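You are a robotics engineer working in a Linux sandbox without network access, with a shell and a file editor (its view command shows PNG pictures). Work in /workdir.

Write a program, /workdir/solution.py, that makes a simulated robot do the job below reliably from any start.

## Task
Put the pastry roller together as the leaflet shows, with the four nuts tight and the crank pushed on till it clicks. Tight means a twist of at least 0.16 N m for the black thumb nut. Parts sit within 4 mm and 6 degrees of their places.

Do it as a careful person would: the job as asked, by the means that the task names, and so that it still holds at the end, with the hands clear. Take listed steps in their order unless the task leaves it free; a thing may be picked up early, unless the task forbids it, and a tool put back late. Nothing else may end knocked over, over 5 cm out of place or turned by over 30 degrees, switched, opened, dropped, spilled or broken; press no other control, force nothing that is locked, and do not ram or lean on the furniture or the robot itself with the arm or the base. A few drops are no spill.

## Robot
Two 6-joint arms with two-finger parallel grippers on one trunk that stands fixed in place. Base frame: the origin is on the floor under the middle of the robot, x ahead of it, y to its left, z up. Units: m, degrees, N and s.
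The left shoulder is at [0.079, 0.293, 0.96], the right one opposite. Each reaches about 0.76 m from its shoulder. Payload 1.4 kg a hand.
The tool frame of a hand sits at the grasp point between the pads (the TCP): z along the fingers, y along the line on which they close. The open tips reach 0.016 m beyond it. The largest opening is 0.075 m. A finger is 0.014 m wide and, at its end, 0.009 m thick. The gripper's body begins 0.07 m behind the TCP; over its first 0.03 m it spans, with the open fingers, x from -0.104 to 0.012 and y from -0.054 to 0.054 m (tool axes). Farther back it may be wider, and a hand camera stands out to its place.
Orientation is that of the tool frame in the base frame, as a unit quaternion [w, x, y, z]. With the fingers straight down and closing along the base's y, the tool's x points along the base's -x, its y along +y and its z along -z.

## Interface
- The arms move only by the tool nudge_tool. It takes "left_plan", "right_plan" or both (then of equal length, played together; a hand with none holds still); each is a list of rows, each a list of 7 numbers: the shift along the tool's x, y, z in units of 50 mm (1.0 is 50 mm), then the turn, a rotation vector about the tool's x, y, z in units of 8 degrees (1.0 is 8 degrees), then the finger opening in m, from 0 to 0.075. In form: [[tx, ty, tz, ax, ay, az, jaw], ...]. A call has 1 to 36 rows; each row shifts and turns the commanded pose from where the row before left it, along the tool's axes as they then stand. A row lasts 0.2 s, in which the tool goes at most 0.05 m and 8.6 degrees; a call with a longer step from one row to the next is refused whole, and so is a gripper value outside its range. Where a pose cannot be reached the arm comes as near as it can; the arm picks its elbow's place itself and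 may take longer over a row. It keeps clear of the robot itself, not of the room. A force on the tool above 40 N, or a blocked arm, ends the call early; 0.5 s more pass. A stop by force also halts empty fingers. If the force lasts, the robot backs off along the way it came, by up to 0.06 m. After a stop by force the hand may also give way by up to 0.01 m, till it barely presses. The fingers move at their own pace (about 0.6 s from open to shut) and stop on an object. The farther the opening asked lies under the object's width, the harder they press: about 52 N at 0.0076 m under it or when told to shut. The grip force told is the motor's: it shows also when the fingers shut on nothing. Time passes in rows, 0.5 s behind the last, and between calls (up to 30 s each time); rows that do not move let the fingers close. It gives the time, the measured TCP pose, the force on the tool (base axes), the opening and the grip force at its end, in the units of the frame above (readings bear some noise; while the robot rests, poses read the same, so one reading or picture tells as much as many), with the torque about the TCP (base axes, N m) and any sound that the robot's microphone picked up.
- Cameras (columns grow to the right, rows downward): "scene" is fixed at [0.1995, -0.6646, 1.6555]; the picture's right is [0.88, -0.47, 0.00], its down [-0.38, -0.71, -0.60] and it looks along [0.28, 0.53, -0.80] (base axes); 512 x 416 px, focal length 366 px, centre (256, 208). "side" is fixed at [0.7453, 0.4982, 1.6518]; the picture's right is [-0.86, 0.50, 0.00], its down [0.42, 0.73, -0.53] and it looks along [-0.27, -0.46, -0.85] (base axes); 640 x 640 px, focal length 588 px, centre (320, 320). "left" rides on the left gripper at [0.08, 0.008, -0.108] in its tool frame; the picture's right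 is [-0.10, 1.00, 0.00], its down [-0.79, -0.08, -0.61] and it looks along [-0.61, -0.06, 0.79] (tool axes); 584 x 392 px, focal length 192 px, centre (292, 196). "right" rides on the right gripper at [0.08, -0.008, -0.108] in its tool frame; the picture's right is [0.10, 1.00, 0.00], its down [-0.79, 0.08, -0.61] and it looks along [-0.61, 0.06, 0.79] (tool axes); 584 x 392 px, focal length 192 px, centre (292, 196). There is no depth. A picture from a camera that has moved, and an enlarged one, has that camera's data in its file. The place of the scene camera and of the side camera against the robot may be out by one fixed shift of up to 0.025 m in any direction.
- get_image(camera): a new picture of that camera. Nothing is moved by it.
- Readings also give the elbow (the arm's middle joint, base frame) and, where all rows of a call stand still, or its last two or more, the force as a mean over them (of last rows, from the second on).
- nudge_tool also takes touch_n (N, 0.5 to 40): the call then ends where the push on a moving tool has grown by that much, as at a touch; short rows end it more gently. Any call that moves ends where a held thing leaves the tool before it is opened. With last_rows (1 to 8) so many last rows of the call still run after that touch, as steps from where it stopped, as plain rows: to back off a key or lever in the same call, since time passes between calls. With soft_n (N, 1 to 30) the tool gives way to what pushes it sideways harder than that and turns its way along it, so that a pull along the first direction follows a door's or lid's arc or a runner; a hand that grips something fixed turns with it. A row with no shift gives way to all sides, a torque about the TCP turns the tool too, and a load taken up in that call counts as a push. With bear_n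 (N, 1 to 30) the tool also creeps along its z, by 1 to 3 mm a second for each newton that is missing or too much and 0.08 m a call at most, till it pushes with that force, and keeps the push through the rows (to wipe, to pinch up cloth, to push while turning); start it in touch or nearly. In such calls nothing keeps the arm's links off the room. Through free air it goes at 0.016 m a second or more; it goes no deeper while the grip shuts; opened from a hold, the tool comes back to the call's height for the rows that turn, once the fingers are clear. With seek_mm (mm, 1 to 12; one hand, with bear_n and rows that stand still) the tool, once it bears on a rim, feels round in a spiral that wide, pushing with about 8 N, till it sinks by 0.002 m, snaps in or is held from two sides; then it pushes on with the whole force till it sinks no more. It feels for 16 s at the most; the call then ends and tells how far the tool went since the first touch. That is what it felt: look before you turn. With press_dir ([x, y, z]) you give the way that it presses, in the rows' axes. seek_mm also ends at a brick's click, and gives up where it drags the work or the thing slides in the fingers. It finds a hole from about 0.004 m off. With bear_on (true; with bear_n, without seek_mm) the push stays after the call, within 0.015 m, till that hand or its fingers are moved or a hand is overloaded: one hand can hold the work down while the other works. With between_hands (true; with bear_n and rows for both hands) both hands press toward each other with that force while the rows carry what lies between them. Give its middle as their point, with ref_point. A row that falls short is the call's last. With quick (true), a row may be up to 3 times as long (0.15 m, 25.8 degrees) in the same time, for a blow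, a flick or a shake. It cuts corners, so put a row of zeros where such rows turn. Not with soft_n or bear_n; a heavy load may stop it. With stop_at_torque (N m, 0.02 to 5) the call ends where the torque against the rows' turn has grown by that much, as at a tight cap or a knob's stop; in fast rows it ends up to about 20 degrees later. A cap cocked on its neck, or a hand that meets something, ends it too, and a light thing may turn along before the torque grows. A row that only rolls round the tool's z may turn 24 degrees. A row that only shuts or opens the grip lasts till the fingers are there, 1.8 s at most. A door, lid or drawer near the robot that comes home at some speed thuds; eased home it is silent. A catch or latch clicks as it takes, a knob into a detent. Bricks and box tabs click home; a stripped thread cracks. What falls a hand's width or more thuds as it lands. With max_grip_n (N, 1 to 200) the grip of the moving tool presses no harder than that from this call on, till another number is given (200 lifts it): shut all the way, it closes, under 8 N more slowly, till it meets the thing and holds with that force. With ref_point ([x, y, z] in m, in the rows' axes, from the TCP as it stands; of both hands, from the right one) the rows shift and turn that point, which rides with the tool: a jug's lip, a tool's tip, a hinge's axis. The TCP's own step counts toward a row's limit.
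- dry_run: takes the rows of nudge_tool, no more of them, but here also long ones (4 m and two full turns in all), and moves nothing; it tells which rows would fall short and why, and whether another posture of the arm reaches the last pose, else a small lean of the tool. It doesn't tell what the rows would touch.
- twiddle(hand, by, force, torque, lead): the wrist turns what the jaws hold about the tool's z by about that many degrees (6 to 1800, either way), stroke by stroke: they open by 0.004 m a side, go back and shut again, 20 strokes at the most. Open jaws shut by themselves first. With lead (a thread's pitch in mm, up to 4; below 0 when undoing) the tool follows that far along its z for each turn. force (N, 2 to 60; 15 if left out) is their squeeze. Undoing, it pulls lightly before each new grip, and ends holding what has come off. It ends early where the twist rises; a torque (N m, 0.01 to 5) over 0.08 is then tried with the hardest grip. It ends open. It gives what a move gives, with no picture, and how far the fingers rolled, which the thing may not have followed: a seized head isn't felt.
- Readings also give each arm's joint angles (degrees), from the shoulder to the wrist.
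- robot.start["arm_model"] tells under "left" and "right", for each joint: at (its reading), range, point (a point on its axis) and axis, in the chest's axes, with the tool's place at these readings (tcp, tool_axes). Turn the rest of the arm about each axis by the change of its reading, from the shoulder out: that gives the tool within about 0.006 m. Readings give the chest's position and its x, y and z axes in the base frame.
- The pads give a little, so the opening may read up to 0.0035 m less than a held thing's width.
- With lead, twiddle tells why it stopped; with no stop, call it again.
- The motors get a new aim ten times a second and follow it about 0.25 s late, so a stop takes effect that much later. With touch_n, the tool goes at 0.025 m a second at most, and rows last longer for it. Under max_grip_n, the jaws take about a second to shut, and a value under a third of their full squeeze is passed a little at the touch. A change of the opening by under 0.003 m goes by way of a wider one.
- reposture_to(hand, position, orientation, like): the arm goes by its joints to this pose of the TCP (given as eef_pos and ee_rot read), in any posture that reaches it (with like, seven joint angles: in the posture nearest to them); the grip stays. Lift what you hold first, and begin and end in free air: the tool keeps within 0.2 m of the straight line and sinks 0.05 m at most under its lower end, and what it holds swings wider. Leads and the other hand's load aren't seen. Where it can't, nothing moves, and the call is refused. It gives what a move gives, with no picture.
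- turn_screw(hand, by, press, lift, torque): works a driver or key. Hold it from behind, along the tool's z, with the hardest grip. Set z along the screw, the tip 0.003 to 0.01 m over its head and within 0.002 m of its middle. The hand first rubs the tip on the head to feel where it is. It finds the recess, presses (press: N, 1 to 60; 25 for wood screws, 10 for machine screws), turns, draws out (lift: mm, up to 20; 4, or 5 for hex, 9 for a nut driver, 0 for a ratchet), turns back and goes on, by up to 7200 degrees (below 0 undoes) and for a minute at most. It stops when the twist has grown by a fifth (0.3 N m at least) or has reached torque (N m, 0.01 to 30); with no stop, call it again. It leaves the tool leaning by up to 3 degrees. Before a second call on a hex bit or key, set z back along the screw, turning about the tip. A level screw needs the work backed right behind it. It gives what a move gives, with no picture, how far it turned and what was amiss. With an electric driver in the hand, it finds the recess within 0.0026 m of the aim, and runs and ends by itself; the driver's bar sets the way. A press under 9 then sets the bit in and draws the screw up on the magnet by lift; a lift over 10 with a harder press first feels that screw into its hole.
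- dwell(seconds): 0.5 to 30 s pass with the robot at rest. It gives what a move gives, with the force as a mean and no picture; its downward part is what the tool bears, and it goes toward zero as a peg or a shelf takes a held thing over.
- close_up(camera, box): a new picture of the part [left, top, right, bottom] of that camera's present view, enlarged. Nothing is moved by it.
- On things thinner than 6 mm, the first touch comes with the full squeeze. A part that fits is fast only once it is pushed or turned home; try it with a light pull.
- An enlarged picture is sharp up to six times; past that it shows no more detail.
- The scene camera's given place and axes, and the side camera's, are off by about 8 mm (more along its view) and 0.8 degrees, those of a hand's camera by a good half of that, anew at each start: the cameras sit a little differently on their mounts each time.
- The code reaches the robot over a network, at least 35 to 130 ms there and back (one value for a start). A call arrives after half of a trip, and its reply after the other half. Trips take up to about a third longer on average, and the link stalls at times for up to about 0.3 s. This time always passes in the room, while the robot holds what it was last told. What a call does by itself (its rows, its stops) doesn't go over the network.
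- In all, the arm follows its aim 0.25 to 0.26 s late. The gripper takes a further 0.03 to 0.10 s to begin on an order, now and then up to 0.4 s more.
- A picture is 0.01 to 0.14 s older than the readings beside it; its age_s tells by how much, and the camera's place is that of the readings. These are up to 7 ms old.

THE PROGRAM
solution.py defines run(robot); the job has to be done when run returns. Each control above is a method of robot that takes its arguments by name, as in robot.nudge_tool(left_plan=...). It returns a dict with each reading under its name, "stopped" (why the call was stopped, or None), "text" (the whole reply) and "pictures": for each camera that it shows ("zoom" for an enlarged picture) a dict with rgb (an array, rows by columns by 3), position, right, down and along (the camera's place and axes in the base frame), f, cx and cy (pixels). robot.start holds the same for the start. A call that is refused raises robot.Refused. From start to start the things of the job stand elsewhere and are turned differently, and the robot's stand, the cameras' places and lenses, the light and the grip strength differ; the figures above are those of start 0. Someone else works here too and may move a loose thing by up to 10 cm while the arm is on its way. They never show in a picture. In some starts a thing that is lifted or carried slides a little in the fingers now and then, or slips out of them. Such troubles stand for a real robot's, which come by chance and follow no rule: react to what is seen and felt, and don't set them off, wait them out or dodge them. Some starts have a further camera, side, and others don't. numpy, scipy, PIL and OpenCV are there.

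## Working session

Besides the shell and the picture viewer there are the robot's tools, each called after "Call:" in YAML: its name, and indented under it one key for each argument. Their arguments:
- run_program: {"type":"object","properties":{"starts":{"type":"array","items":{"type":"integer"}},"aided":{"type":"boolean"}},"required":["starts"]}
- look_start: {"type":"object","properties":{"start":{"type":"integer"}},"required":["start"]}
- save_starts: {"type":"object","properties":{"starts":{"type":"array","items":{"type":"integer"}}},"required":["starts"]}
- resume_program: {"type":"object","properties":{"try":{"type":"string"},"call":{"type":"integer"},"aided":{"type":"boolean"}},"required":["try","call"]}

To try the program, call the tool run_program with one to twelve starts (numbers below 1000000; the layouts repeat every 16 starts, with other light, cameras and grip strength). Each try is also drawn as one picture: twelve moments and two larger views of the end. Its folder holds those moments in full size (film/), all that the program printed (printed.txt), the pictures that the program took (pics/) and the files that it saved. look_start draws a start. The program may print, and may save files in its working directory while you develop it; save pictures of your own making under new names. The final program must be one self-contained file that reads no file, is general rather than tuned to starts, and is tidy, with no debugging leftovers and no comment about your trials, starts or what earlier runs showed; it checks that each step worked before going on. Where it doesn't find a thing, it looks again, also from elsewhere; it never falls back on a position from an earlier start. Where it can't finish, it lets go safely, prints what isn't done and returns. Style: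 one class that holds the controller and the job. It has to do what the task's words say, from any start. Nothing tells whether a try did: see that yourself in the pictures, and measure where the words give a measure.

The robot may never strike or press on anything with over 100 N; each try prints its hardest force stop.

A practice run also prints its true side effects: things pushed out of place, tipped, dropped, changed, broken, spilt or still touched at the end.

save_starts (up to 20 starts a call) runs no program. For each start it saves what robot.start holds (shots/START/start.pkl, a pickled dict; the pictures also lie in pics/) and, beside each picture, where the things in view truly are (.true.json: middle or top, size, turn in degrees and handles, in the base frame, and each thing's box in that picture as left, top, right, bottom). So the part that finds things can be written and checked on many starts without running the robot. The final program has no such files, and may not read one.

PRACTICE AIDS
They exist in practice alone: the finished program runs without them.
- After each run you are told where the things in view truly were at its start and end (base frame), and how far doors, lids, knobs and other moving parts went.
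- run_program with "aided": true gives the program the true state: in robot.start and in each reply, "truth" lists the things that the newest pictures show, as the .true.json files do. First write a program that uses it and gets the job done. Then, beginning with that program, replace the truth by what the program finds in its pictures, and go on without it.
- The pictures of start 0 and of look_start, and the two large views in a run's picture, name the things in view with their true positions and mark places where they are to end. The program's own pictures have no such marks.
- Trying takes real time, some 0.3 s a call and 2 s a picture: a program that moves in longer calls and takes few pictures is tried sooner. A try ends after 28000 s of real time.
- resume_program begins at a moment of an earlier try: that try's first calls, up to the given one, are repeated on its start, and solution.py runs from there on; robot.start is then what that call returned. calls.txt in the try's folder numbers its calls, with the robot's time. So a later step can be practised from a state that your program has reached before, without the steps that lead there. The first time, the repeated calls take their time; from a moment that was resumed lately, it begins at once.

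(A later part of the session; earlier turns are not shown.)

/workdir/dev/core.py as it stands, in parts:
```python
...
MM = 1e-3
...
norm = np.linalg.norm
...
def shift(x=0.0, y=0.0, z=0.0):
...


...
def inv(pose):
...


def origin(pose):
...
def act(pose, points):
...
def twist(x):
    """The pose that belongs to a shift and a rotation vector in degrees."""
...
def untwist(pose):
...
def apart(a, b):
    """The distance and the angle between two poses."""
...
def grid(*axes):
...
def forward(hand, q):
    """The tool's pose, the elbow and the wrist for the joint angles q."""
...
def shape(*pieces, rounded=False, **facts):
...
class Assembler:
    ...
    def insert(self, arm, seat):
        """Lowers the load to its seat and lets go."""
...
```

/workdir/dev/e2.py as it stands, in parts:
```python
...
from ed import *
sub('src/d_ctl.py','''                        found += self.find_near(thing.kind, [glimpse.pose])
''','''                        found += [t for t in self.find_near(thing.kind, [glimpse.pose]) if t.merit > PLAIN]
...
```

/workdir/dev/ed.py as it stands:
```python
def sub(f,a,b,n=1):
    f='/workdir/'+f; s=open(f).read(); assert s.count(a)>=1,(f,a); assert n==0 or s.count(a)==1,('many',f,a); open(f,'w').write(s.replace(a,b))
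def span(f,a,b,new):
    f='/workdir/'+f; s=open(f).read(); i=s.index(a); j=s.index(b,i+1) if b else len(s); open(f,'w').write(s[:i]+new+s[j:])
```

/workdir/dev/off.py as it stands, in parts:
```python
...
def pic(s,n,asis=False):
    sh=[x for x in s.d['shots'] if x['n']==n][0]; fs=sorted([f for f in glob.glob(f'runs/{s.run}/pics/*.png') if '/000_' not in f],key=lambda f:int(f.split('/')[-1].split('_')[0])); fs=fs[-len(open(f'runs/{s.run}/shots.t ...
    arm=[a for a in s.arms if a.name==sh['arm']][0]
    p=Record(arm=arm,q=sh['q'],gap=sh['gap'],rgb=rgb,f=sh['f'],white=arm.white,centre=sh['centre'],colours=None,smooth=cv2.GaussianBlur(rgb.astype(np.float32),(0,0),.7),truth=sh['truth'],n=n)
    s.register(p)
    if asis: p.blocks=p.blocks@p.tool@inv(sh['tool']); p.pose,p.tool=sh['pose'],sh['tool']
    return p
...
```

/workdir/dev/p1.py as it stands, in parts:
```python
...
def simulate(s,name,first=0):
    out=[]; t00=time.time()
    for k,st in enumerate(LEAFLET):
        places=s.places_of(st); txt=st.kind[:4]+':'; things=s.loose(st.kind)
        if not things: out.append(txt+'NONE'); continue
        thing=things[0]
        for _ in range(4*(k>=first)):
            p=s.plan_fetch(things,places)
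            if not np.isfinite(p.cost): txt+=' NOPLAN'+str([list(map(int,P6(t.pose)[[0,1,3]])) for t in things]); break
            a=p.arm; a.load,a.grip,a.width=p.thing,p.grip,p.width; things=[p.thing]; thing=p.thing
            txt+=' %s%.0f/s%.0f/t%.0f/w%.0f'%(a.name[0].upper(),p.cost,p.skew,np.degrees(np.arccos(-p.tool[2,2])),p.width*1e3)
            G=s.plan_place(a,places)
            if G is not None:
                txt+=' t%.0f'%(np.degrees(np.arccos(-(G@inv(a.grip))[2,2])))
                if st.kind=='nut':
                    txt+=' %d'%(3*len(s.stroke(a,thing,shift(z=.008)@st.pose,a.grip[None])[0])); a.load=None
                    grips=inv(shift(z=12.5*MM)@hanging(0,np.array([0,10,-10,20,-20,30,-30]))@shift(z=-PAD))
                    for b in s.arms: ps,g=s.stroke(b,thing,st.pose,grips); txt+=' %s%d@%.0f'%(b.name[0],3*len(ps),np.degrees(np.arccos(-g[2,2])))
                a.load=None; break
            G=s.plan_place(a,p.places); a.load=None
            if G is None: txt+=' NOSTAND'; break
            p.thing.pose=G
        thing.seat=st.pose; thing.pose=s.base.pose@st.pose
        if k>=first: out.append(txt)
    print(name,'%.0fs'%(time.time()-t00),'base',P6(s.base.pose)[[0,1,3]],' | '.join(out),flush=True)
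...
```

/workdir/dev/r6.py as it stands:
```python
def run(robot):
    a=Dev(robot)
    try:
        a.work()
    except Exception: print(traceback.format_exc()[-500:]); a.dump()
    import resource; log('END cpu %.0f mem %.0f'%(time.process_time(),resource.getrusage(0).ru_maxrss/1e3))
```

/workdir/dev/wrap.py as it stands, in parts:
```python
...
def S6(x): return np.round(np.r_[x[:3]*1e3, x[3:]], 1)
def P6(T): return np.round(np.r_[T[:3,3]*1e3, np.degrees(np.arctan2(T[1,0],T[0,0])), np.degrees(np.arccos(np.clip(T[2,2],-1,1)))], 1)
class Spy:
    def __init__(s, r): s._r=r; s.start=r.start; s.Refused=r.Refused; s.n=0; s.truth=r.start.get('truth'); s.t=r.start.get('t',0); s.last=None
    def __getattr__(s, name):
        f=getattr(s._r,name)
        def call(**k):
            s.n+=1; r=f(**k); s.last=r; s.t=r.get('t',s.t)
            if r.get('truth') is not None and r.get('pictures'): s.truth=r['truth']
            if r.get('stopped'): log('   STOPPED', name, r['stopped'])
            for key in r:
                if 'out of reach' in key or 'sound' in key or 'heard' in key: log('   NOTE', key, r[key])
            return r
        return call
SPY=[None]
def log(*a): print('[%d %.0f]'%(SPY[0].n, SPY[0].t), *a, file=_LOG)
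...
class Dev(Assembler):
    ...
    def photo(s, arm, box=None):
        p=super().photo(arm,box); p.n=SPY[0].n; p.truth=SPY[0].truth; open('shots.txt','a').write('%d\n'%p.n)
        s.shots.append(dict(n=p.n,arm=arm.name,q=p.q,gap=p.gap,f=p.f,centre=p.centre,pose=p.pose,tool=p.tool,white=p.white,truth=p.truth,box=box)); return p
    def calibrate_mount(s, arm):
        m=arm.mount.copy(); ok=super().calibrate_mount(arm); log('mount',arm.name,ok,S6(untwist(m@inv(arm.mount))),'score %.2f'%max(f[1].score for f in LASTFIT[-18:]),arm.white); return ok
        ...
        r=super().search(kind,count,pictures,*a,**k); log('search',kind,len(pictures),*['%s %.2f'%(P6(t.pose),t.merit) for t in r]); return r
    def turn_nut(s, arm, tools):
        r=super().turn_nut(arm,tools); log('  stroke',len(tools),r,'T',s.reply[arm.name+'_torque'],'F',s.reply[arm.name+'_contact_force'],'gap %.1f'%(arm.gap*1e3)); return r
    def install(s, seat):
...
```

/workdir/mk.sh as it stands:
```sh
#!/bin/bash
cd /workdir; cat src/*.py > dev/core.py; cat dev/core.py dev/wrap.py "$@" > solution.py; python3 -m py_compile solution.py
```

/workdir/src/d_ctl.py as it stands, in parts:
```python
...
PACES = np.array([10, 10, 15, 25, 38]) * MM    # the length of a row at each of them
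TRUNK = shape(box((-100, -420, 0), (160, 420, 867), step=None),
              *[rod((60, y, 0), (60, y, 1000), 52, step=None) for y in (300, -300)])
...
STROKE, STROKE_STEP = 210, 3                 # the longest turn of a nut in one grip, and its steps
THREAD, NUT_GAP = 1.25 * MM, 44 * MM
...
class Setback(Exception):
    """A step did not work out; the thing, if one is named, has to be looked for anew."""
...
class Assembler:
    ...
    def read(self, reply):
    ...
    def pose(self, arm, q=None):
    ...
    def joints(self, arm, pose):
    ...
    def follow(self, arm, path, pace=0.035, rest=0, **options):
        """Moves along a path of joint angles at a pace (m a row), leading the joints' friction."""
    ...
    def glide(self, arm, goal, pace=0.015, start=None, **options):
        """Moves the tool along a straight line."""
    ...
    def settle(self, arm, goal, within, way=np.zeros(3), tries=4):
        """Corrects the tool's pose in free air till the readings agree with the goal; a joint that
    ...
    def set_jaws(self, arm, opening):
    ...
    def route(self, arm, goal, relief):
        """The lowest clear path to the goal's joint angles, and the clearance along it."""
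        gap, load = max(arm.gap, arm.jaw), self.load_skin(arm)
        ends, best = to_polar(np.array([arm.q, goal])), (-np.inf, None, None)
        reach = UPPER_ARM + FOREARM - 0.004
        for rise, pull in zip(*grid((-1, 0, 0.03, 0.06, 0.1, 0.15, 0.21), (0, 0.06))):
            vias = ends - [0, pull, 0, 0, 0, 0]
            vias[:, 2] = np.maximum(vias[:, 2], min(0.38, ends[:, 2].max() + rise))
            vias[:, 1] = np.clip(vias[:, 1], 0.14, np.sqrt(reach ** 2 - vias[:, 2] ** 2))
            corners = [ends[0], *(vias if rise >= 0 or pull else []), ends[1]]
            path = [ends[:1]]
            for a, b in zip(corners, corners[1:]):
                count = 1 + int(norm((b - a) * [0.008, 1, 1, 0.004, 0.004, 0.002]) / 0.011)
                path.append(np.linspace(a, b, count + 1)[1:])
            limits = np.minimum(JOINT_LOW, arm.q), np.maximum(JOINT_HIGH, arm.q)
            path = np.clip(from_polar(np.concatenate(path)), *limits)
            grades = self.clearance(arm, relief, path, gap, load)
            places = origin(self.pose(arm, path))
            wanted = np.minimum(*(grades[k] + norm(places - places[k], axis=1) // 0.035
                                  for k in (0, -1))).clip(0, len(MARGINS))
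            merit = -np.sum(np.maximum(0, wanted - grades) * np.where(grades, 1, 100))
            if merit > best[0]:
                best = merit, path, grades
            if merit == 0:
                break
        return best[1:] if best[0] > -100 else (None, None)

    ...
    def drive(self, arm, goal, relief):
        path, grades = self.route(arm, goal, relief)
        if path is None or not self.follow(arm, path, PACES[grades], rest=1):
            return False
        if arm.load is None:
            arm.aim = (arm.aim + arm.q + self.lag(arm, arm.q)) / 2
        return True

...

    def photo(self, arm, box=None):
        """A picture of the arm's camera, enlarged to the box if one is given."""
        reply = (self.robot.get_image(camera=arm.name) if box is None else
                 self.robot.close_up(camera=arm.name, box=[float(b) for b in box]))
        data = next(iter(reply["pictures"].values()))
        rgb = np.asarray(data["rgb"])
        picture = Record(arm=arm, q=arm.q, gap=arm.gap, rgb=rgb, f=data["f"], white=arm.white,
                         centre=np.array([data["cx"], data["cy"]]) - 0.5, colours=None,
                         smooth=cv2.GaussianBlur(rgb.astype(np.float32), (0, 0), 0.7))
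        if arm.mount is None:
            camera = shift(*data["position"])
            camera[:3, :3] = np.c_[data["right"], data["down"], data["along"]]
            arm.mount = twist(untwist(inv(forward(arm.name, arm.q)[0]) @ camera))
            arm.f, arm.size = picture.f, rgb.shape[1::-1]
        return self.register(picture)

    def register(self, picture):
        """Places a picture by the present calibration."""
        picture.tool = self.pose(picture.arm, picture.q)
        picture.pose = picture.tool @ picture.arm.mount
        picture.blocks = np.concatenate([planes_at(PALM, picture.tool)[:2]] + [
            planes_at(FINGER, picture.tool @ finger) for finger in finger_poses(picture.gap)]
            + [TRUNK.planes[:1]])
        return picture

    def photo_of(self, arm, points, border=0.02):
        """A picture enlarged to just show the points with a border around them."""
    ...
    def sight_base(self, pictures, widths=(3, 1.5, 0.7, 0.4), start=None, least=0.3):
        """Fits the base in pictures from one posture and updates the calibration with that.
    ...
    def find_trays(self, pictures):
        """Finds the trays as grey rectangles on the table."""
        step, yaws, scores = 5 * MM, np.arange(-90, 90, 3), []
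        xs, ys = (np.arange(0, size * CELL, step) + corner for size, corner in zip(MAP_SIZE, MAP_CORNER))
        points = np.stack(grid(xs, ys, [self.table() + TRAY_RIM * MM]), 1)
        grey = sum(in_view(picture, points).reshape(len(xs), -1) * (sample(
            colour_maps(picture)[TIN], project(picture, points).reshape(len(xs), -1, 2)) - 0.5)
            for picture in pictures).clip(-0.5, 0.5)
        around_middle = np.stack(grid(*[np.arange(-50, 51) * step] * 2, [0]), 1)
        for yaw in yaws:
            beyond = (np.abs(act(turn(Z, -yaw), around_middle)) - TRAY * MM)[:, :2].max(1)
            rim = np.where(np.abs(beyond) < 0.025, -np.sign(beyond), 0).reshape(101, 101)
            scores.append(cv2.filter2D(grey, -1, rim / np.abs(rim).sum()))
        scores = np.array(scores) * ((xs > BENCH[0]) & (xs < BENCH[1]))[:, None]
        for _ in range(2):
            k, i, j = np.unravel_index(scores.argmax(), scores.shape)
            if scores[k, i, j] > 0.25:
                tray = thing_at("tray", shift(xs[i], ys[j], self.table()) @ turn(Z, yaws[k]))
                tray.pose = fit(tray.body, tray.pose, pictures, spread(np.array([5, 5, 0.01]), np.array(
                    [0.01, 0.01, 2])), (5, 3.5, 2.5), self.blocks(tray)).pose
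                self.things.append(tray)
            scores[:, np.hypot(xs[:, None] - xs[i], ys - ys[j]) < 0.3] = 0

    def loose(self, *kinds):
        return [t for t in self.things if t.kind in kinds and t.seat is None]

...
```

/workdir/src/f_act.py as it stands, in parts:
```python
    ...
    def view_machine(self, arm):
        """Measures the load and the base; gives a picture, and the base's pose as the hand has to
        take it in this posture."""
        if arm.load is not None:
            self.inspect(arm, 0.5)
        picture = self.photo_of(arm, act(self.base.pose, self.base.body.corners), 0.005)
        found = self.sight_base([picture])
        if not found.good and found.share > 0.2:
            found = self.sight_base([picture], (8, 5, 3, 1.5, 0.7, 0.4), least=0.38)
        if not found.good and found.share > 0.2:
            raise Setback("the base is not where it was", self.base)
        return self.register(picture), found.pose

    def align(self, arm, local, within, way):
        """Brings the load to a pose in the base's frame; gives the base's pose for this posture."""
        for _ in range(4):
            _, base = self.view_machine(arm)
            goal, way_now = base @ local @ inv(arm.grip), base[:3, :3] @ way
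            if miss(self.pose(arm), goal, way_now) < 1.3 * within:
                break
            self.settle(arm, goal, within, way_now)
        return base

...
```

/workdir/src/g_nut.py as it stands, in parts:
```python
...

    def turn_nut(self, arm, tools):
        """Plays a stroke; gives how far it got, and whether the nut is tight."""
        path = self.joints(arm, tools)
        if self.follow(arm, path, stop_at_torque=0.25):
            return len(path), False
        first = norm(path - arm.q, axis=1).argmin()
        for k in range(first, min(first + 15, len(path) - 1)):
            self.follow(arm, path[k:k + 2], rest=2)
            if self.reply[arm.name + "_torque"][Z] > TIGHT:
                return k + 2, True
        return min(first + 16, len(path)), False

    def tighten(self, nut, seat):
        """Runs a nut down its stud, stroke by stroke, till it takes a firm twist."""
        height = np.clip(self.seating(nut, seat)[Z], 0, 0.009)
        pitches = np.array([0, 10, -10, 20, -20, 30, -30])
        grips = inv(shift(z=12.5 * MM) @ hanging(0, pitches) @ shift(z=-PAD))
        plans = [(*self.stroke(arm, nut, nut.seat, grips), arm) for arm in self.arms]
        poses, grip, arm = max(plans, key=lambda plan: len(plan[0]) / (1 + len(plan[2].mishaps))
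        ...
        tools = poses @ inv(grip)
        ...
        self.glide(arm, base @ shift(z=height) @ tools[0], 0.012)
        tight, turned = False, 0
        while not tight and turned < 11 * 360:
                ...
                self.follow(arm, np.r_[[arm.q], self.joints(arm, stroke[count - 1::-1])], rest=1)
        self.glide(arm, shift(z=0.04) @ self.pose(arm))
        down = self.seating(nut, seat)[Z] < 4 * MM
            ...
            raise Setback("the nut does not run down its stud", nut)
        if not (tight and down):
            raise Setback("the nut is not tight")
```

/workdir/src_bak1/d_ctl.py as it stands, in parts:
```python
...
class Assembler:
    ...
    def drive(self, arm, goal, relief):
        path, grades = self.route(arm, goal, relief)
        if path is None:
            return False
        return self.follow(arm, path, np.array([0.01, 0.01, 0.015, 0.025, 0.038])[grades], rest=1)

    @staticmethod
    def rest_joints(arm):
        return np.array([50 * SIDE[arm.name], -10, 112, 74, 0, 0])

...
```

```bash
cd /workdir && export OMP_NUM_THREADS=1 && cat > /tmp/e1.py <<'EOF'
import sys; sys.path.insert(0,'/workdir/dev')
from ed import *
# route with tilted vias
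sub('src/d_ctl.py','''        for rise, pull in zip(*grid((-1, 0, 0.03, 0.06, 0.1, 0.15, 0.21), (0, 0.06))):
            vias = ends - [0, pull, 0, 0, 0, 0]
''','''        for tilt, rise, pull in zip(*grid((0, 12, 24), (-1, 0, 0.03, 0.06, 0.1, 0.15, 0.21), (0, 0.06))):
            if best[0] > (-100 if tilt else -1):
                break
            vias = ends - [0, pull, 0, tilt, 0, 0]
''')
sub('src/d_ctl.py','''            if merit == 0:
                break
        return best''','''        return best''')
# taper
sub('src/d_ctl.py','''        if path is None or not self.follow(arm, path, PACES[grades], rest=1):
            return False
''','''        if path is None:
            return False
        strides = norm(np.diff(origin(self.pose(arm, path)), axis=0), axis=1)
        braking = 0.01 + 0.3 * (strides.sum() - np.r_[0, np.cumsum(strides)])
        if not self.follow(arm, path, np.minimum(PACES[grades], braking), rest=1):
            return False
''')
sub('src/d_ctl.py','(160, 420, 867)','(160, 420, 876)')
EOF
python3 /tmp/e1.py && ./mk.sh dev/r6.py && python3 dev/d21.py 047_start90:back1179.pkl 047_start90:back1194.pkl 047_start90:back1207.pkl 047_start90:back1229.pkl 047_start90:back319.pkl 047_start90:back440.pkl 047_start91:back675.pkl 047_start92:back156.pkl 047_start89:back645.pkl 2>&1 | cut -c1-260
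```

```text
047_start90 back1179.pkl right pan start [ 2.16  5.66 12.66 67.84] goal [-11.54  -8.04  93.84 123.84] noload [-31.33 -27.83 -20.83  67.84] [-11.54  -8.04  45.07  57.07] route True [ 410.9 -281.9  819.1   89.4  149.6] [ 598.6 -138.4  830.  -104.4  136.4]
047_start90 back1194.pkl right pan start [-17.44 -13.94  -6.94   6.72] goal [-16.56 -13.06 103.94 133.94] noload [-29.75 -26.25 -19.25  -7.25] [-28.85 -25.35  47.04  59.04] route True [ 405.7 -357.9  817.6  150.5  150. ] [ 600.7 -134.5  816.5 -104.6  150.5]
047_start90 back1207.pkl right pan start [-18.08 -14.58  -7.58  75.54] goal [-16.49 -12.99 104.   134.  ] noload [-30.66 -27.16 -20.16  -8.16] [-23.02 -19.52  47.61  59.61] route True [ 425.  -338.2  818.3  151.2  149.6] [ 599.9 -136.4  816.6 -104.6  149.5]
047_start90 back1229.pkl right pan start [-15.7 -12.2  -5.2   6.8] goal [-16.51 -13.01 103.98 133.98] noload [-30.67 -27.17 -20.17  -8.17] [-26.59 -23.09  23.5   56.22] route True [ 449.1 -366.4  818.4  149.7  149.9] [ 605.7 -116.7  819.1 -105.   150.1]
047_start90 back319.pkl left middle bearing start [-146.89 -143.39 -136.39 -124.39] goal [-15.55 -12.05  -5.05   6.95] noload [-168.74 -165.24 -158.24 -146.24] [-69.29 -58.5  -43.16 -12.1 ] route True [523.9 308.4 950.5  92.6 146.1] [523.5 -17.  934.5 164.7 14
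047_start90 back440.pkl left cap start [-146.46 -139.58 -129.15 -101.23] goal [-15.53 -12.03  -5.03   6.97] noload [-146.46 -139.58 -129.15 -101.23] [-22.29 -18.79 -11.79   0.21] route True [532.9  60.9 956.1 166.2 150.3] [495.2 -10.6 924.5 164.3 149.6]
047_start91 back675.pkl left None start [-25.56 -22.06 -15.04  -3.04] goal [-30.41 -26.91  71.86  99.59] noload [-25.56 -22.06 -15.04  -3.04] [-30.41 -26.91  71.86  99.59] route True [384.1 149.3 937.1 177.4 179.6] [ 515.9 -158.4  817.2   95.9  134. ]
047_start92 back156.pkl right lower bearing start [ -8.79 104.3  111.3  123.3 ] goal [-15.48 -11.98  -4.98   7.02] noload [-18.   -14.5   -7.5   56.34] [-99.47 -94.76 -11.74   0.36] route True [229.5  87.3 803.2 179.9 172.3] [ 331.1 -134.1  926.2  170.5  170.4
047_start89 back645.pkl left None start [-13.51  26.    33.58  46.74] goal [-28.11 -24.61  47.54 103.64] noload [-13.51  26.    33.58  46.74] [-28.11 -24.61  47.54 103.64] route True [ 181.5 -179.6  869.4 -165.   173.6] [ 195.3 -199.9  811.8 -165.   173.1]
```

```bash
cd /workdir && export OMP_NUM_THREADS=1 && cat > /tmp/e2.py <<'EOF'
import sys; sys.path.insert(0,'/workdir/dev')
from ed import *
# nut
sub('src/g_nut.py','''    def turn_nut(self, arm, tools):
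        """Plays a stroke; gives how far it got, and whether the nut is tight."""
        path = self.joints(arm, tools)
        if self.follow(arm, path, stop_at_torque=0.25):
            return len(path), False
        first = norm(path - arm.q, axis=1).argmin()
        for k in range(first, min(first + 15, len(path) - 1)):
''','''    def turn_nut(self, arm, tools, slowly):
        """Plays a stroke, in small steps once the nut resists; gives how far it got, and whether
        the twist became firm."""
        path = self.joints(arm, tools)
        if not slowly and self.follow(arm, path, stop_at_torque=0.25):
            return len(path), False
        first = 0 if slowly else norm(path - arm.q, axis=1).argmin()
        for k in range(first, min(first + 15, len(path) - 1)):
''')
sub('src/g_nut.py','''        """Runs a nut down its stud, stroke by stroke, till it takes a firm twist."""''',
'''        """Runs a nut down its stud, stroke by stroke, till it takes a firm twist in two grips in a
        row; the second is higher, so that a finger that jams cannot feign it."""''')
sub('src/g_nut.py','shift(z=12.5 * MM) @ hanging','shift(z=15 * MM) @ hanging')
span('src/g_nut.py','        tight, turned = False, 0','        self.glide(arm, shift(z=0.04) @ self.pose(arm))','''        firm = turned = 0
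        while firm < 2 and turned < 11 * 360:
            stroke = base @ shift(z=max(0, height - turned * THREAD / 360) + 2 * MM * firm) @ tools
            self.settle(arm, stroke[0], 2.5 * MM, tries=2)
            self.set_jaws(arm, 0)
            count, tight = self.turn_nut(arm, stroke, firm > 0) if arm.gap > 0.024 else (0, False)
            self.set_jaws(arm, NUT_GAP)
            if not count:
                break
            firm, turned = (firm + 1) * tight, turned + count * STROKE_STEP
            if firm < 2:
                self.follow(arm, np.r_[[arm.q], self.joints(arm, stroke[count - 1::-1])], rest=1)
''')
sub('src/g_nut.py','if not (tight and down):','if firm < 2 or not down:')
sub('dev/wrap.py','''    def turn_nut(s, arm, tools):
        r=super().turn_nut(arm,tools); log('  stroke',len(tools),r,''','''    def turn_nut(s, arm, tools, slowly):
        r=super().turn_nut(arm,tools,slowly); log('  stroke','SLOW' if slowly else '',len(tools),r,''')
sub('dev/p1.py','z=12.5*MM','z=15*MM')
# photo
span('src/d_ctl.py','    def photo(self, arm, box=None):','    def register(self, picture):','''    def snap(self, arm, box):
        """The data of a new picture, and the camera's place on the hand by the last readings."""
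        reply = (self.robot.get_image(camera=arm.name) if box is None else
                 self.robot.close_up(camera=arm.name, box=[float(b) for b in box]))
        data = next(iter(reply["pictures"].values()))
        camera = shift(*data["position"])
        camera[:3, :3] = np.c_[data["right"], data["down"], data["along"]]
        return data, twist(untwist(inv(forward(arm.name, arm.q)[0]) @ camera))

    def photo(self, arm, box=None):
        """A picture of the arm's camera, enlarged to the box if one is given; it is taken anew
        if the arm still sways."""
        data, mount = self.snap(arm, box)
        if arm.mount is None:
            arm.mount = arm.nominal = mount
            arm.f, arm.size = data["f"], np.shape(data["rgb"])[1::-1]
        for _ in range(3):
            if apart(mount, arm.nominal)[0] > 2.5 * MM:
                self.read(self.robot.dwell(seconds=1.5))
                data, mount = self.snap(arm, box)
        rgb = np.asarray(data["rgb"])
        return self.register(Record(
            arm=arm, q=arm.q, gap=arm.gap, rgb=rgb, f=data["f"], white=arm.white, colours=None,
            centre=np.array([data["cx"], data["cy"]]) - 0.5,
            smooth=cv2.GaussianBlur(rgb.astype(np.float32), (0, 0), 0.7)))

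''')
span('src/f_act.py','        picture = self.photo_of(arm, act(self.base.pose, self.base.body.corners), 0.005)','    def align(self','''        for _ in range(2):
            picture = self.photo_of(arm, act(self.base.pose, self.base.body.corners), 0.005)
            found = self.sight_base([picture])
            if not found.good and found.share > 0.2:
                found = self.sight_base([picture], (8, 5, 3, 1.5, 0.7, 0.4), least=0.38)
            if found.good or found.share <= 0.2:
                return self.register(picture), found.pose
            self.read(self.robot.dwell(seconds=2))
        raise Setback("the base is not where it was", self.base)

''')
sub('dev/wrap.py','''        p=super().photo(arm,box); p.n=SPY[0].n; p.truth=SPY[0].truth; open('shots.txt','a').write('%d\\n'%p.n)
''','''        p=super().photo(arm,box); p.n=SPY[0].n; p.truth=SPY[0].truth
''')
sub('dev/wrap.py','''    def calibrate_mount(s, arm):''','''    def snap(s, arm, box):
        r=super().snap(arm,box); open('shots.txt','a').write('%d\\n'%SPY[0].n)
        if arm.mount is not None and apart(r[1],arm.nominal)[0]>2.5*MM: log('SWAY',S6(untwist(inv(arm.nominal)@r[1])))
        return r
    def calibrate_mount(s, arm):''')
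sub('dev/wrap.py','''            s.n+=1; r=f(**k);''','''            if s.n>CAP[0]: log('CAPPED'); raise Capped()
            s.n+=1; r=f(**k);''')
sub('dev/wrap.py','class Spy:','CAP=[1450]\nclass Capped(BaseException): pass\nclass Spy:')
sub('dev/r6.py','except Exception:','except (Exception,Capped):')
sub('dev/off.py',"fs[[x['n'] for x in s.d['shots']].index(n)]","fs[[int(l) for l in open(f'runs/{s.run}/shots.txt')].index(n) if glob.glob(f'runs/{s.run}/shots.txt') else [x['n'] for x in s.d['shots']].index(n)]")
EOF
python3 /tmp/e2.py && ./mk.sh dev/r6.py && sed -n 1,12p runs/047_start90/calls.txt; grep -n "crank\|PUSH\|ENTER\|SETBACK" runs/047_start90/log.txt | tail -60 | cut -c1-190
```

```text
1 1.1 s nudge_tool
2 1.2 s get_image
3 4.5 s nudge_tool
4 5.9 s nudge_tool
5 6.1 s close_up
6 7.8 s nudge_tool
7 8.0 s get_image
8 12.0 s nudge_tool
9 12.1 s close_up
10 15.9 s nudge_tool
11 16.0 s close_up
12 20.1 s nudge_tool
1047:[1478 2989] SETBACK the crank is not where it was
1048:[1484 2998] search crank 3
1049:[1510 3050] search crank 12 [ 461.2 -253.3  766.4   89.   175.6] 0.31 [215.3 578.5 757.2 179.4   2.6] 0.30
1050:[1516 3089] search crank 3 [ 531.3 -256.4  764.    89.3    2.4] 0.38
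1051:[1523 3111] search crank 3 [233.3 590.6 760.4 -91.  174.9] 0.32
1052:[1548 3152] search crank 12
1053:[1548 3152] REFIND crank [ 487.8 -174.3  820.5 -105.6   52.8] -> [ 487.8 -174.3  820.5 -105.6   52.8] missing
1054:[1548 3152] STEP 16 crank
1055:[1554 3190] search crank 3
1056:[1580 3238] search crank 12 [214.2 584.  749.2 179.8   0.5] 0.30
1057:[1587 3281] search crank 3 [230.7 593.3 755.6 -91.2 177.6] 0.32
1058:[1612 3323] search crank 12
1059:[1612 3323] REFIND crank [ 487.8 -174.3  820.5 -105.6   52.8] -> [ 487.8 -174.3  820.5 -105.6   52.8] missing
1060:[1615 3357] sight crank pic 1615 merit 0.20 score 0.26 share 0.86 moved [-10.5 -52.4 -36.1  -0.8   0.   -1.9] FAILED
1061:[1615 3357] SETBACK the crank is not where it was
1062:[1621 3365] search crank 3
1063:[1647 3416] search crank 12
1064:[1673 3481] search crank 12
1065:[1673 3481] REFIND crank [ 487.8 -174.3  820.5 -105.6   52.8] -> [ 487.8 -174.3  820.5 -105.6   52.8] missing
1066:[1673 3481] STEP 16 crank
1067:[1679 3518] search crank 3
1068:[1705 3564] search crank 12
1069:[1731 3630] search crank 12
1070:[1731 3630] REFIND crank [ 487.8 -174.3  820.5 -105.6   52.8] -> [ 487.8 -174.3  820.5 -105.6   52.8] missing
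1071:[1734 3664] sight crank pic 1734 merit 0.23 score 0.30 share 0.83 moved [-10.2 -53.9 -37.9   0.1   2.1  -0.1] FAILED
1072:[1734 3664] SETBACK the crank is not where it was
1073:[1741 3674] search crank 3
1074:[1767 3725] search crank 12
1075:[1793 3791] search crank 12
1076:[1793 3791] REFIND crank [ 487.8 -174.3  820.5 -105.6   52.8] -> [ 487.8 -174.3  820.5 -105.6   52.8] missing
1077:[1793 3791] STEP 16 crank
1078:[1799 3831] search crank 3
1079:[1825 3878] search crank 12
1080:[1851 3944] search crank 12
1081:[1851 3944] REFIND crank [ 487.8 -174.3  820.5 -105.6   52.8] -> [ 487.8 -174.3  820.5 -105.6   52.8] missing
1082:[1854 3979] sight crank pic 1854 merit 0.16 score 0.22 share 0.71 moved [-12.  -52.4 -40.2   0.9  -2.6  -2.5] FAILED
1083:[1854 3979] SETBACK the crank is not where it was
1084:[1860 3989] search crank 3
1085:[1886 4041] search crank 12 [ 456.7 -253.5  762.5   89.2  174.4] 0.33
1086:[1892 4080] search crank 3 [ 525.9 -259.1  781.2   89.     3.4] 0.39
1087:[1918 4126] search crank 12
1088:[1918 4126] REFIND crank [ 487.8 -174.3  820.5 -105.6   52.8] -> [ 487.8 -174.3  820.5 -105.6   52.8] missing
1089:[1918 4126] STEP 16 crank
1090:[1924 4164] search crank 3
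1091:[1950 4211] search crank 12
1092:[1976 4277] search crank 12
1093:[1976 4277] REFIND crank [ 487.8 -174.3  820.5 -105.6   52.8] -> [ 487.8 -174.3  820.5 -105.6   52.8] missing
1094:[1979 4312] sight crank pic 1979 merit 0.13 score 0.17 share 0.72 moved [-11.1 -52.  -39.3  -0.3  -2.4  -2.6] FAILED
1095:[1979 4312] SETBACK the crank is not where it was
1096:[1985 4320] search crank 3
1097:[2011 4364] search crank 12
1098:[2037 4430] search crank 12
1099:[2037 4430] REFIND crank [ 487.8 -174.3  820.5 -105.6   52.8] -> [ 487.8 -174.3  820.5 -105.6   52.8] missing
1100:[2037 4430] STEP 16 crank
1101:[2043 4468] search crank 3
1102:[2069 4516] search crank 12 [ 456.2 -252.5  756.    89.1  173.8] 0.31
1103:[2075 4554] search crank 3 [ 533.5 -255.7  759.7   89.5    2.4] 0.34
1104:[2101 4598] search crank 12
1105:[2101 4598] REFIND crank [ 487.8 -174.3  820.5 -105.6   52.8] -> [ 487.8 -174.3  820.5 -105.6   52.8] missing
1106:[2104 4633] sight crank pic 2104 merit 0.20 score 0.25 share 0.78 moved [-11.8 -54.1 -37.4  -0.    2.3   1.2] FAILED
```

```bash
cd /workdir && export OMP_NUM_THREADS=1 && sed -i 's/self\.snap(/self.expose(/; s/def snap(/def expose(/; s/super()\.snap(/super().expose(/' src/d_ctl.py dev/wrap.py && grep -n "" runs/047_start90/log.txt | sed -n 1005,1047p | cut -c1-200; grep -n "" runs/047_start91/log.txt | sed -n 500,560p | cut -c1-200; cat src/c_vis.py | sed -n 150,248p
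```

```text
1005:[1309 2575]   settle 4 [ 4.1 -4.5 -7.5  0.3  1.   0.5] -> [-0.4 -0.1 -0.1 -0.  -0.1 -0. ]
1006:[1310 2575] inspect crank pic 1310 merit 0.70 score 0.70 share 0.95 gap 49.7 moved [ 0.1 -0.1 -0.1 -0.1 -0.1 -0.1] 
1007:[1311 2575] base right pic 1311 score 0.60 share 0.39 innov [ 1.2  2.3 -0.8 -0.2 -0.  -0.2] -> [ 508.58  -83.74  743.09 -105.14] 
1008:[1312 2576]   settle 1 [-0.2  1.3 -1.4 -0.1 -0.3 -0.3] -> [ 0.5  0.9  0.7  0.1  0.1 -0.1]
1009:[1313 2576] inspect crank pic 1313 merit 0.69 score 0.69 share 0.95 gap 49.7 moved [ 0.1 -0.2 -0.2 -0.1 -0.   0.1] 
1010:[1314 2576] base right pic 1314 score 0.60 share 0.39 innov [ 1.5  2.1 -0.7 -0.2 -0.  -0.3] -> [ 508.76  -84.27  743.27 -105.21] 
1011:[1315 2579]   ENTER True aim [90.  -0.  75.  -0.  52.5] at [98.1  1.9 73.7 -0.3 52.7] F [ 2.23 -0.94 -0.8 ]
1012:[1316 2581]   ENTER True aim [90.  -1.2 75.8 -0.  52.5] at [92.3 -1.6 74.2  0.2 52.3] F [ 1.18 -1.64 -0.61]
1013:[1317 2582]   ENTER True aim [86.  -1.2 75.8 -0.  52.5] at [87.4 -0.9 74.3  0.2 52.3] F [ 1.33 -2.95 -1.31]
1014:[1318 2584]     glide True off [-1.9 -5.5 -1.2  0.8  0.5 -0.3] F [-1.7, -1.2, -0.8]
1015:[1319 2585]     glide True off [ -3.4 -10.6  -0.3   1.9   0.3  -0.1] F [-2.4, -2.4, 0.1]
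1016:[1320 2586]     glide True off [ -5.2 -16.4  -0.3   2.5   0.6  -0.4] F [-4.7, -3.0, 0.6]
1017:[1321 2587]     glide True off [ -7.  -21.2   0.7   3.6   0.7  -0.5] F [-5.1, -5.1, 1.9]
1018:[1322 2589]     glide True off [ -9.  -27.2   1.3   4.7   1.1  -0.7] F [-5.9, -5.6, 1.7]
1019:[1323 2590]     glide True off [-11.4 -32.1   1.8   6.    1.1  -0.8] F [-6.7, -7.4, 1.9]
1020:[1324 2591]     glide True off [-13.2 -38.3   2.3   7.1   1.3  -0.9] F [-7.1, -9.1, 3.8]
1021:[1325 2592]     glide True off [-15.2 -43.3   3.    8.3   1.4  -1.3] F [-7.0, -9.2, 3.1]
1022:[1325 2592] PUSH False 48 mm F [10.71 -4.34  3.1 ]
1023:[1326 2595]   release crank [89.7  1.7 75.  -0.1 52.5]
1024:[1330 2600] base right pic 1330 score 0.57 share 0.61 innov [ 3.3 -4.3 -1.4 -0.5 -0.1 -0.2] -> [ 507.85  -84.82  742.63 -105.3 ] 
1025:[1332 2605] base right pic 1332 score 0.19 share 0.57 innov [ 1.3 -0.7 -3.4 -0.1 -0.4  0.3] -> [ 507.85  -84.82  742.63 -105.3 ] FAILED
1026:[1332 2605] base right pic 1332 score 0.22 share 0.56 innov [ 3.6 -2.6 -1.8 -0.   0.1 -0.3] -> [ 507.85  -84.82  742.63 -105.3 ] FAILED
1027:[1332 2605] SETBACK the base is not where it was
1028:[1335 2607] base right pic 1335 score 0.69 share 0.60 innov [-5.5 -1.3 -1.1 -0.3  0.1  5.6] -> [ 505.54  -84.44  742.61 -105.19] 
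1029:[1335 2607] STEP 16 crank
1030:[1337 2611] base right pic 1337 score 0.59 share 0.62 innov [ 2.8 -0.9 -1.6 -0.4 -0.1 -0.3] -> [ 505.45  -86.11  742.78 -105.43] 
1031:[1339 2616] base right pic 1339 score 0.56 share 0.54 innov [ 1.4 -4.8 -4.5 -0.6 -0.2  0.2] -> [ 504.25  -86.99  742.9  -105.48] 
1032:[1341 2623] base right pic 1341 score 0.62 share 0.48 innov [-0.1  4.6 -1.1  0.  -0.  -0.3] -> [ 505.59  -87.4   742.14 -105.56] 
1033:[1341 2623] SETBACK the crank is not on the base
1034:[1347 2635] search crank 3
1035:[1373 2679] search crank 12 [214.2 579.1 757.2 179.6   2.2] 0.30
1036:[1380 2722] search crank 3 [233.  592.6 752.5 -91.  175.9] 0.33
1037:[1405 2763] search crank 12 [ 736.9 -215.5  753.4  102.8   14. ] 0.32
1038:[1411 2804] search crank 3 [ 739.3 -227.5  759.    89.6   10.6] 0.37
1039:[1411 2804] REFIND crank [ 487.8 -174.3  820.5 -105.6   52.8] -> [ 487.8 -174.3  820.5 -105.6   52.8] missing
1040:[1411 2804] STEP 16 crank
1041:[1417 2822] search crank 3
1042:[1443 2866] search crank 12
1043:[1469 2931] search crank 12 [ 734.6 -222.4  762.3   97.7   10.2] 0.31
1044:[1475 2972] search crank 3 [ 680.5 -160.5  754.6   -0.7  162.6] 0.34
1045:[1475 2972] REFIND crank [ 487.8 -174.3  820.5 -105.6   52.8] -> [ 487.8 -174.3  820.5 -105.6   52.8] missing
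1046:[1478 2989] sight crank pic 1478 merit 0.13 score 0.19 share 0.68 moved [-11.7 -52.6 -38.9   0.4  -2.3  -2.6] FAILED
1047:[1478 2989] SETBACK the crank is not where it was
500:[640 1337]   stroke 70 (70, False) T [-0.01, 0.06, 0.05] F [1.8, -1.8, -0.1] gap 26.7
501:[643 1346]   settle 1 [-2.5 -0.8  1.  -0.  -0.9  0. ] -> [-0.4  0.4  0.6  0.1 -0.4  0.1]
502:[644 1348]   shut 26.7
503:[645 1355]   stroke 70 (70, False) T [-0.2, -0.41, 0.07] F [-0.3, 0.2, -0.7] gap 26.7
504:[647 1364]   settle 0 [-1.4  0.6 -1.6  0.2 -0.1  0.6] -> [-1.4  0.6 -1.6  0.2 -0.1  0.6]
505:[648 1366]   shut 26.4
506:[649 1374]   stroke 70 (70, False) T [-0.05, -0.37, 0.0] F [0.7, -1.4, -0.2] gap 26.4
507:[652 1383]   settle 1 [-2.4  2.2 -1.5 -0.1 -0.3  0.5] -> [-1.   0.6 -0.9  0.1 -0.1 -0.1]
508:[653 1384]   shut 26.5
509:[654 1392]   stroke 70 (70, False) T [0.13, 0.42, 0.01] F [3.0, -0.7, 0.9] gap 26.2
510:[657 1402]   settle 1 [-3.2 -1.1 -0.4  0.1 -0.5  0.6] -> [-1.1 -0.7 -0.2  0.1 -0.3 -0.2]
511:[658 1403]   shut 26.0
512:[659 1411]   stroke 70 (70, False) T [0.09, -0.36, 0.05] F [-0.8, -2.0, -0.5] gap 26.0
513:[661 1420]   settle 0 [-1.5  0.6  0.1 -0.1 -0.4  0.2] -> [-1.5  0.6  0.1 -0.1 -0.4  0.2]
514:[662 1421]   shut 26.0
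515:[663 1429]   stroke 70 (70, False) T [0.25, 0.19, 0.03] F [-0.1, -1.9, 0.6] gap 26.0
516:[666 1438]   settle 1 [-2.7 -0.5 -1.1  0.3 -0.3  0. ] -> [-1.3 -0.1  0.2  0.1 -0.3  0. ]
517:[667 1440]   shut 26.1
518:[668 1444]    STOPPED nudge_tool stopped in row 15 (left hand): the torque grew by the amount asked; the commanded pose is now the measured one
519:[671 1447]   stroke 70 (34, True) T [0.15, -0.07, 0.47] F [-1.9, -0.5, 0.3] gap 26.0
520:[674 1450] base left pic 674 score 0.57 share 0.66 innov [-0.5 -1.4  0.8 -0.2  0.3 -0.2] -> [421.07  82.59 740.96 -82.39] 
521:[674 1450] SEATED nut [-0.4 -0.9  1.3  0.1 -0.2  0. ] merits [0.62 0.63]
522:[674 1450] DUMP 14
523:[674 1450] STEP 14 pan
524:[675 1467] drive failed left [-22.1  29.3  77.9  74.1   1.6 -19.8] [-42.26  67.26  46.61  22.98  18.49  29.22]
525:[675 1467] SETBACK the arm did not get to where it had to go
526:[675 1467] STEP 14 pan
527:[679 1493] sight pan pic 679 merit 0.55 score 0.55 share 1.00 moved [ 1.8  0.8  3.6  2.4 -1.9  1.2] 
528:[679 1493] PICK pan right cost 20.3 skew 15 gap 28 tool [ 524.  -188.5  774.1  -90.3  133.4] grip [-26.4 -25.5  28.4]
529:[681 1497]   settle 1 [ -6.8  -0.5  -6.8  -8.6   2.3 -11.2] -> [-1.9 -1.1 -0.2  0.2 -0.2 -0.5]
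530:[682 1498]   settle 0 [-0.9  0.6  0.2  0.1 -0.2 -0.1] -> [-0.9  0.6  0.2  0.1 -0.2 -0.1]
531:[682 1498]   settle 0 [-0.9  0.6  0.2  0.1 -0.2 -0.1] -> [-0.9  0.6  0.2  0.1 -0.2 -0.1]
532:[683 1499]   shut 1.4
533:[684 1501]     glide True off [-2.3 -1.4 -6.5 -0.4  0.1  0.5] F [0.6, 0.4, -1.0]
534:[685 1501] inspect pan pic 685 merit 0.71 score 0.71 share 1.00 gap 1.4 moved [ 1.2  0.4 -0.4 -0.2  0.8 -0.2] 
535:[687 1506] inspect pan pic 687 merit 0.74 score 0.74 share 1.00 gap 1.4 moved [ 0.  -0.1 -0.2 -0.2 -0.2 -0.2] 
536:[688 1506] base right pic 688 score 0.51 share 0.41 innov [-2.1 -3.1  2.2 -0.6 -0.1  0.4] -> [421.44  82.55 741.81 -82.05] 
537:[689 1508]   settle 1 [ -7.7  -3.7 -12.5   0.8  -0.5  -0.6] -> [-1.   0.  -0.4  0.4 -0.1 -0.2]
538:[690 1508] inspect pan pic 690 merit 0.72 score 0.72 share 1.00 gap 1.4 moved [ 0.   0.   0.3 -0.   0.4  0.1] 
539:[691 1508] base right pic 691 score 0.51 share 0.41 innov [ 0.1 -1.8  0.4 -0.5 -0.3  0.2] -> [421.55  82.54 742.01 -81.91] 
540:[692 1510]   ENTER True aim [  -0.    78.    21.3 -180.     0. ] at [   1.3   76.9   20.6 -179.8    0.4] F [ 0.54 -3.31  0.68]
541:[693 1510]   ENTER True aim [  -0.    78.    21.3 -180.     0. ] at [   1.3   76.9   20.6 -179.8    0.4] F [-0.79 -1.31  1.3 ]
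542:[694 1511]   release pan [   1.3   75.9   20.6 -179.7    0.7]
543:[697 1513] base right pic 697 score 0.53 share 0.46 innov [ 1.7  0.5  1.4 -0.2 -0.  -0.1] -> [421.87  82.24 741.85 -81.93] 
544:[697 1513] SEATED pan [ 0.9  0.5  3.1 -2.5  1.6  0.8] merits [0.46 0.53 0.5  0.3  0.31 0.21 0.19 0.35]
545:[697 1513] DUMP 15
546:[697 1513] STEP 15 feed table
547:[701 1535] sight feed table pic 701 merit 0.75 score 0.76 share 0.79 moved [ 3.2 -2.1  1.   0.2 -0.6 -0.5] 
548:[701 1535] PICK feed table left cost 15.3 skew 0 gap 74 tool [621.1  18.8 822.1 116.2 127. ] grip [ 7.1 -0.  82.5]
549:[703 1539]   settle 2 [-11.4  -3.   -2.8  -0.5  -0.5  -0.2] -> [ 3.6 -0.3  1.7  0.1  0.2 -0.3]
550:[705 1542]   settle 1 [-2.   1.2 -0.5  0.1  0.  -0.1] -> [ 1.  -0.1 -0.2 -0.  -0.2  0.4]
551:[705 1542]   settle 0 [ 1.  -0.1 -0.2 -0.  -0.2  0.4] -> [ 1.  -0.1 -0.2 -0.  -0.2  0.4]
552:[706 1543]   shut 53.2
553:[707 1545]     glide True off [ -4.7   0.3 -11.    0.6   1.1  -0.5] F [2.8, -0.6, -2.4]
554:[708 1545] inspect feed table pic 708 merit 0.81 score 0.81 share 1.00 gap 53.2 moved [-1.5 -0.2 -1.4 -0.7  1.   0.4] 
555:[710 1550] inspect feed table pic 710 merit 0.92 score 0.92 share 1.00 gap 53.2 moved [ 0.1  0.  -0.2 -0.  -0.1  0. ] 
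556:[711 1550] base left pic 711 score 0.62 share 0.15 innov [-1.   1.  -0.4 -0.1 -0.   0. ] -> [422.01  82.52 741.51 -81.93] 
557:[712 1552]   settle 1 [-12.    4.6  -7.5  -0.8   0.    0.5] -> [ 1.  -0.3  1.  -0.1 -0.1 -0.1]
558:[713 1552] inspect feed table pic 713 merit 0.89 score 0.89 share 1.00 gap 53.2 moved [-0.  -0.   0.2 -0.1  0.1 -0. ] 
559:[714 1552] base left pic 714 score 0.70 share 0.18 innov [-0.4 -0.5 -0.4 -0.1  0.   0.1] -> [421.98  82.57 741.45 -81.92] 
560:[715 1553]   ENTER True aim [  -0.   -77.7   52.8 -180.     0. ] at [ -0.8 -79.6  51.6 179.8   0.4] F [-1.02 -0.76 -1.5 ]
        rough = cv2.blur(np.abs(bright - cv2.blur(bright, (9, 9))), (11, 11))
        picture.colours = np.stack([
            ramp(g / r, 1.08, 1.3) * ramp(g / b, 0.9, 1.05),
            ramp(g / r - b / g, 0.1, 0.25) * ramp(g / r, 0.5, 0.6) * ramp(g / r, 1.25, 1.1),
            ramp(pale, 0.65, 0.78) * ramp(bright, 0.6, 0.95),
            ramp(r / g, 1.7, 2.1),
            ramp(bright, 0.7, 0.45) * ramp(pale, 0.55, 0.7),
            ramp(pale, 0.5, 0.7),
            ramp(pale, 0.5, 0.7) * ramp(rough, 0.015, 0.045),
            ramp(b / r, 0.7, 1.0)]).astype(np.float32)
    return picture.colours


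def colour_match(body, pose, picture, blocks=None):
    points, colours = painted(body, pose, picture)
    seen = in_view(picture, act(pose, points), blocks)
    if not seen.any():
        return 0.0
    u, v = project(picture, act(pose, points[seen])).round().astype(int).T
    return float(colour_maps(picture)[colours[seen], v, u].mean())


def edge_maps(picture, reach):
    """For eight directions: how strong an edge of that direction lies near each pixel."""
    level = norm(picture.smooth, axis=2) + 60
    dx, dy = (cv2.Sobel(picture.smooth, cv2.CV_32F, *order, ksize=1) for order in ((1, 0), (0, 1)))
    xx, xy, yy = (cv2.GaussianBlur((a * b).sum(2) / level ** 2, (0, 0), 0.8)
                  for a, b in ((dx, dx), (dx, dy), (dy, dy)))
    power, direction = np.hypot(xx - yy, 2 * xy), np.arctan2(2 * xy, xx - yy)
    strength = power / (power + 0.08 ** 2)
    disc = cv2.getStructuringElement(cv2.MORPH_ELLIPSE, (2 * max(1, round(reach / 2)) + 1,) * 2)
    maps = [strength * ramp(-np.cos(direction - k * np.pi / 4), 0.3, 0.9) for k in range(8)]
    return np.stack([cv2.GaussianBlur(cv2.dilate(m.astype(np.float32), disc), (0, 0), reach / 3)
                     for m in maps])


def open_view(picture):
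    """Which pixels the hand leaves free."""
    height, width = picture.rgb.shape[:2]
    v, u = grid(np.arange(2, height, 4), np.arange(2, width, 4))
    rays = np.c_[(np.c_[u, v] - picture.centre) / picture.f, np.ones(len(u))]
    free = ~hidden(picture.blocks, origin(picture.pose), act(picture.pose, rays))
    free = free.reshape(len(range(2, height, 4)), -1).astype(np.uint8)
    return cv2.resize(cv2.erode(free, None), (width, height), interpolation=cv2.INTER_NEAREST) > 0


def sweep(body, rest, picture, area, count):
    """The best few poses of a body that rests as given, anywhere in the area (x0, x1, y0, y1)."""
    grain, colours = body.grain * MM, colour_maps(picture)
    anchor = act(rest, np.array([body.anchor[:3]]) * MM)[0]
    places = np.stack(grid(np.arange(*area[:2], grain), np.arange(*area[2:], grain), anchor[2:]), 1)
    places = places[inside(picture, project(picture, places))]
    u, v = project(picture, places).astype(int).T
    places = places[cv2.blur(colours[body.anchor[3]], (5, 5))[v, u] > 0.35]
    places = places[in_view(picture, places)]
    if not len(places):
        return []
    depth = np.median(norm(places - origin(picture.pose), axis=1))
    free = open_view(picture)
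    edges = np.where(free, edge_maps(picture, max(2.0, grain * picture.f / depth)), 0.3)
    edges, colours = (np.pad(maps, ((0, 0), (1, 1), (1, 1)))
                      for maps in (edges, np.where(free, colours, 0.3)))
    size = norm(act(rest, body.corners)[:, :2] - anchor[:2], axis=1).max()
    period = body.period if abs(rest[2, 2]) > 0.9 else 360
    yaws = np.linspace(0, period, 1 + int(np.radians(period) * size / grain / 1.5), endpoint=False)
    poses = turn(Z, yaws) @ shift(*-anchor) @ rest
    scores = np.zeros((len(places), len(yaws)))
    cells = np.unique(np.floor(places[:, :2] / 0.14), axis=0, return_inverse=True)[1].ravel()
    sketch = Record(**{**vars(body), "edges": body.edges[::len(body.edges) // 110 + 1]})

    def gather(maps, layers, points, where):
        u, v = np.moveaxis(project(picture, where[:, None] + points) + 1.5, -1, 0).astype(int)
        return maps[layers, v.clip(0, maps.shape[1] - 1), u.clip(0, maps.shape[2] - 1)].mean(1)

    for cell in range(cells.max() + 1):
        members = np.flatnonzero(cells == cell)
        middle = places[members].mean(0)
        for k, pose in enumerate(poses):
            if k % (1 + len(poses) // 30) == 0:
                points, tangents = outline(sketch, shift(*middle) @ pose, picture)
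                dabs, hues = painted(body, shift(*middle) @ pose, picture)
            marks, ahead = act(pose, points), act(pose, points + tangents * MM)
            du, dv = (project(picture, middle + ahead) - project(picture, middle + marks)).T
            bins = np.round(np.arctan2(dv, du) * 8 / np.pi).astype(int) % 8
            few = slice(None, None, len(marks) // 10 + 1)
            likely = members[gather(edges, bins[few], marks[few], places[members]) > 0.2]
            if len(likely):
                scores[likely, k] = (gather(edges, bins, marks, places[likely])
                                     * (0.3 + gather(colours, hues, act(pose, dabs), places[likely])))
    best = []
    while len(best) < count and scores.max() > 0.3:
        i, k = np.unravel_index(scores.argmax(), scores.shape)
        best.append(shift(*places[i]) @ poses[k])
        near = norm(places - places[i], axis=1) < max(0.02, 0.45 * min(size, 0.08))
        alike = np.abs((yaws - yaws[k] + period / 2) % max(period, 1) - period / 2) < 35
        scores[np.ix_(near, alike)] = 0
    return best
```

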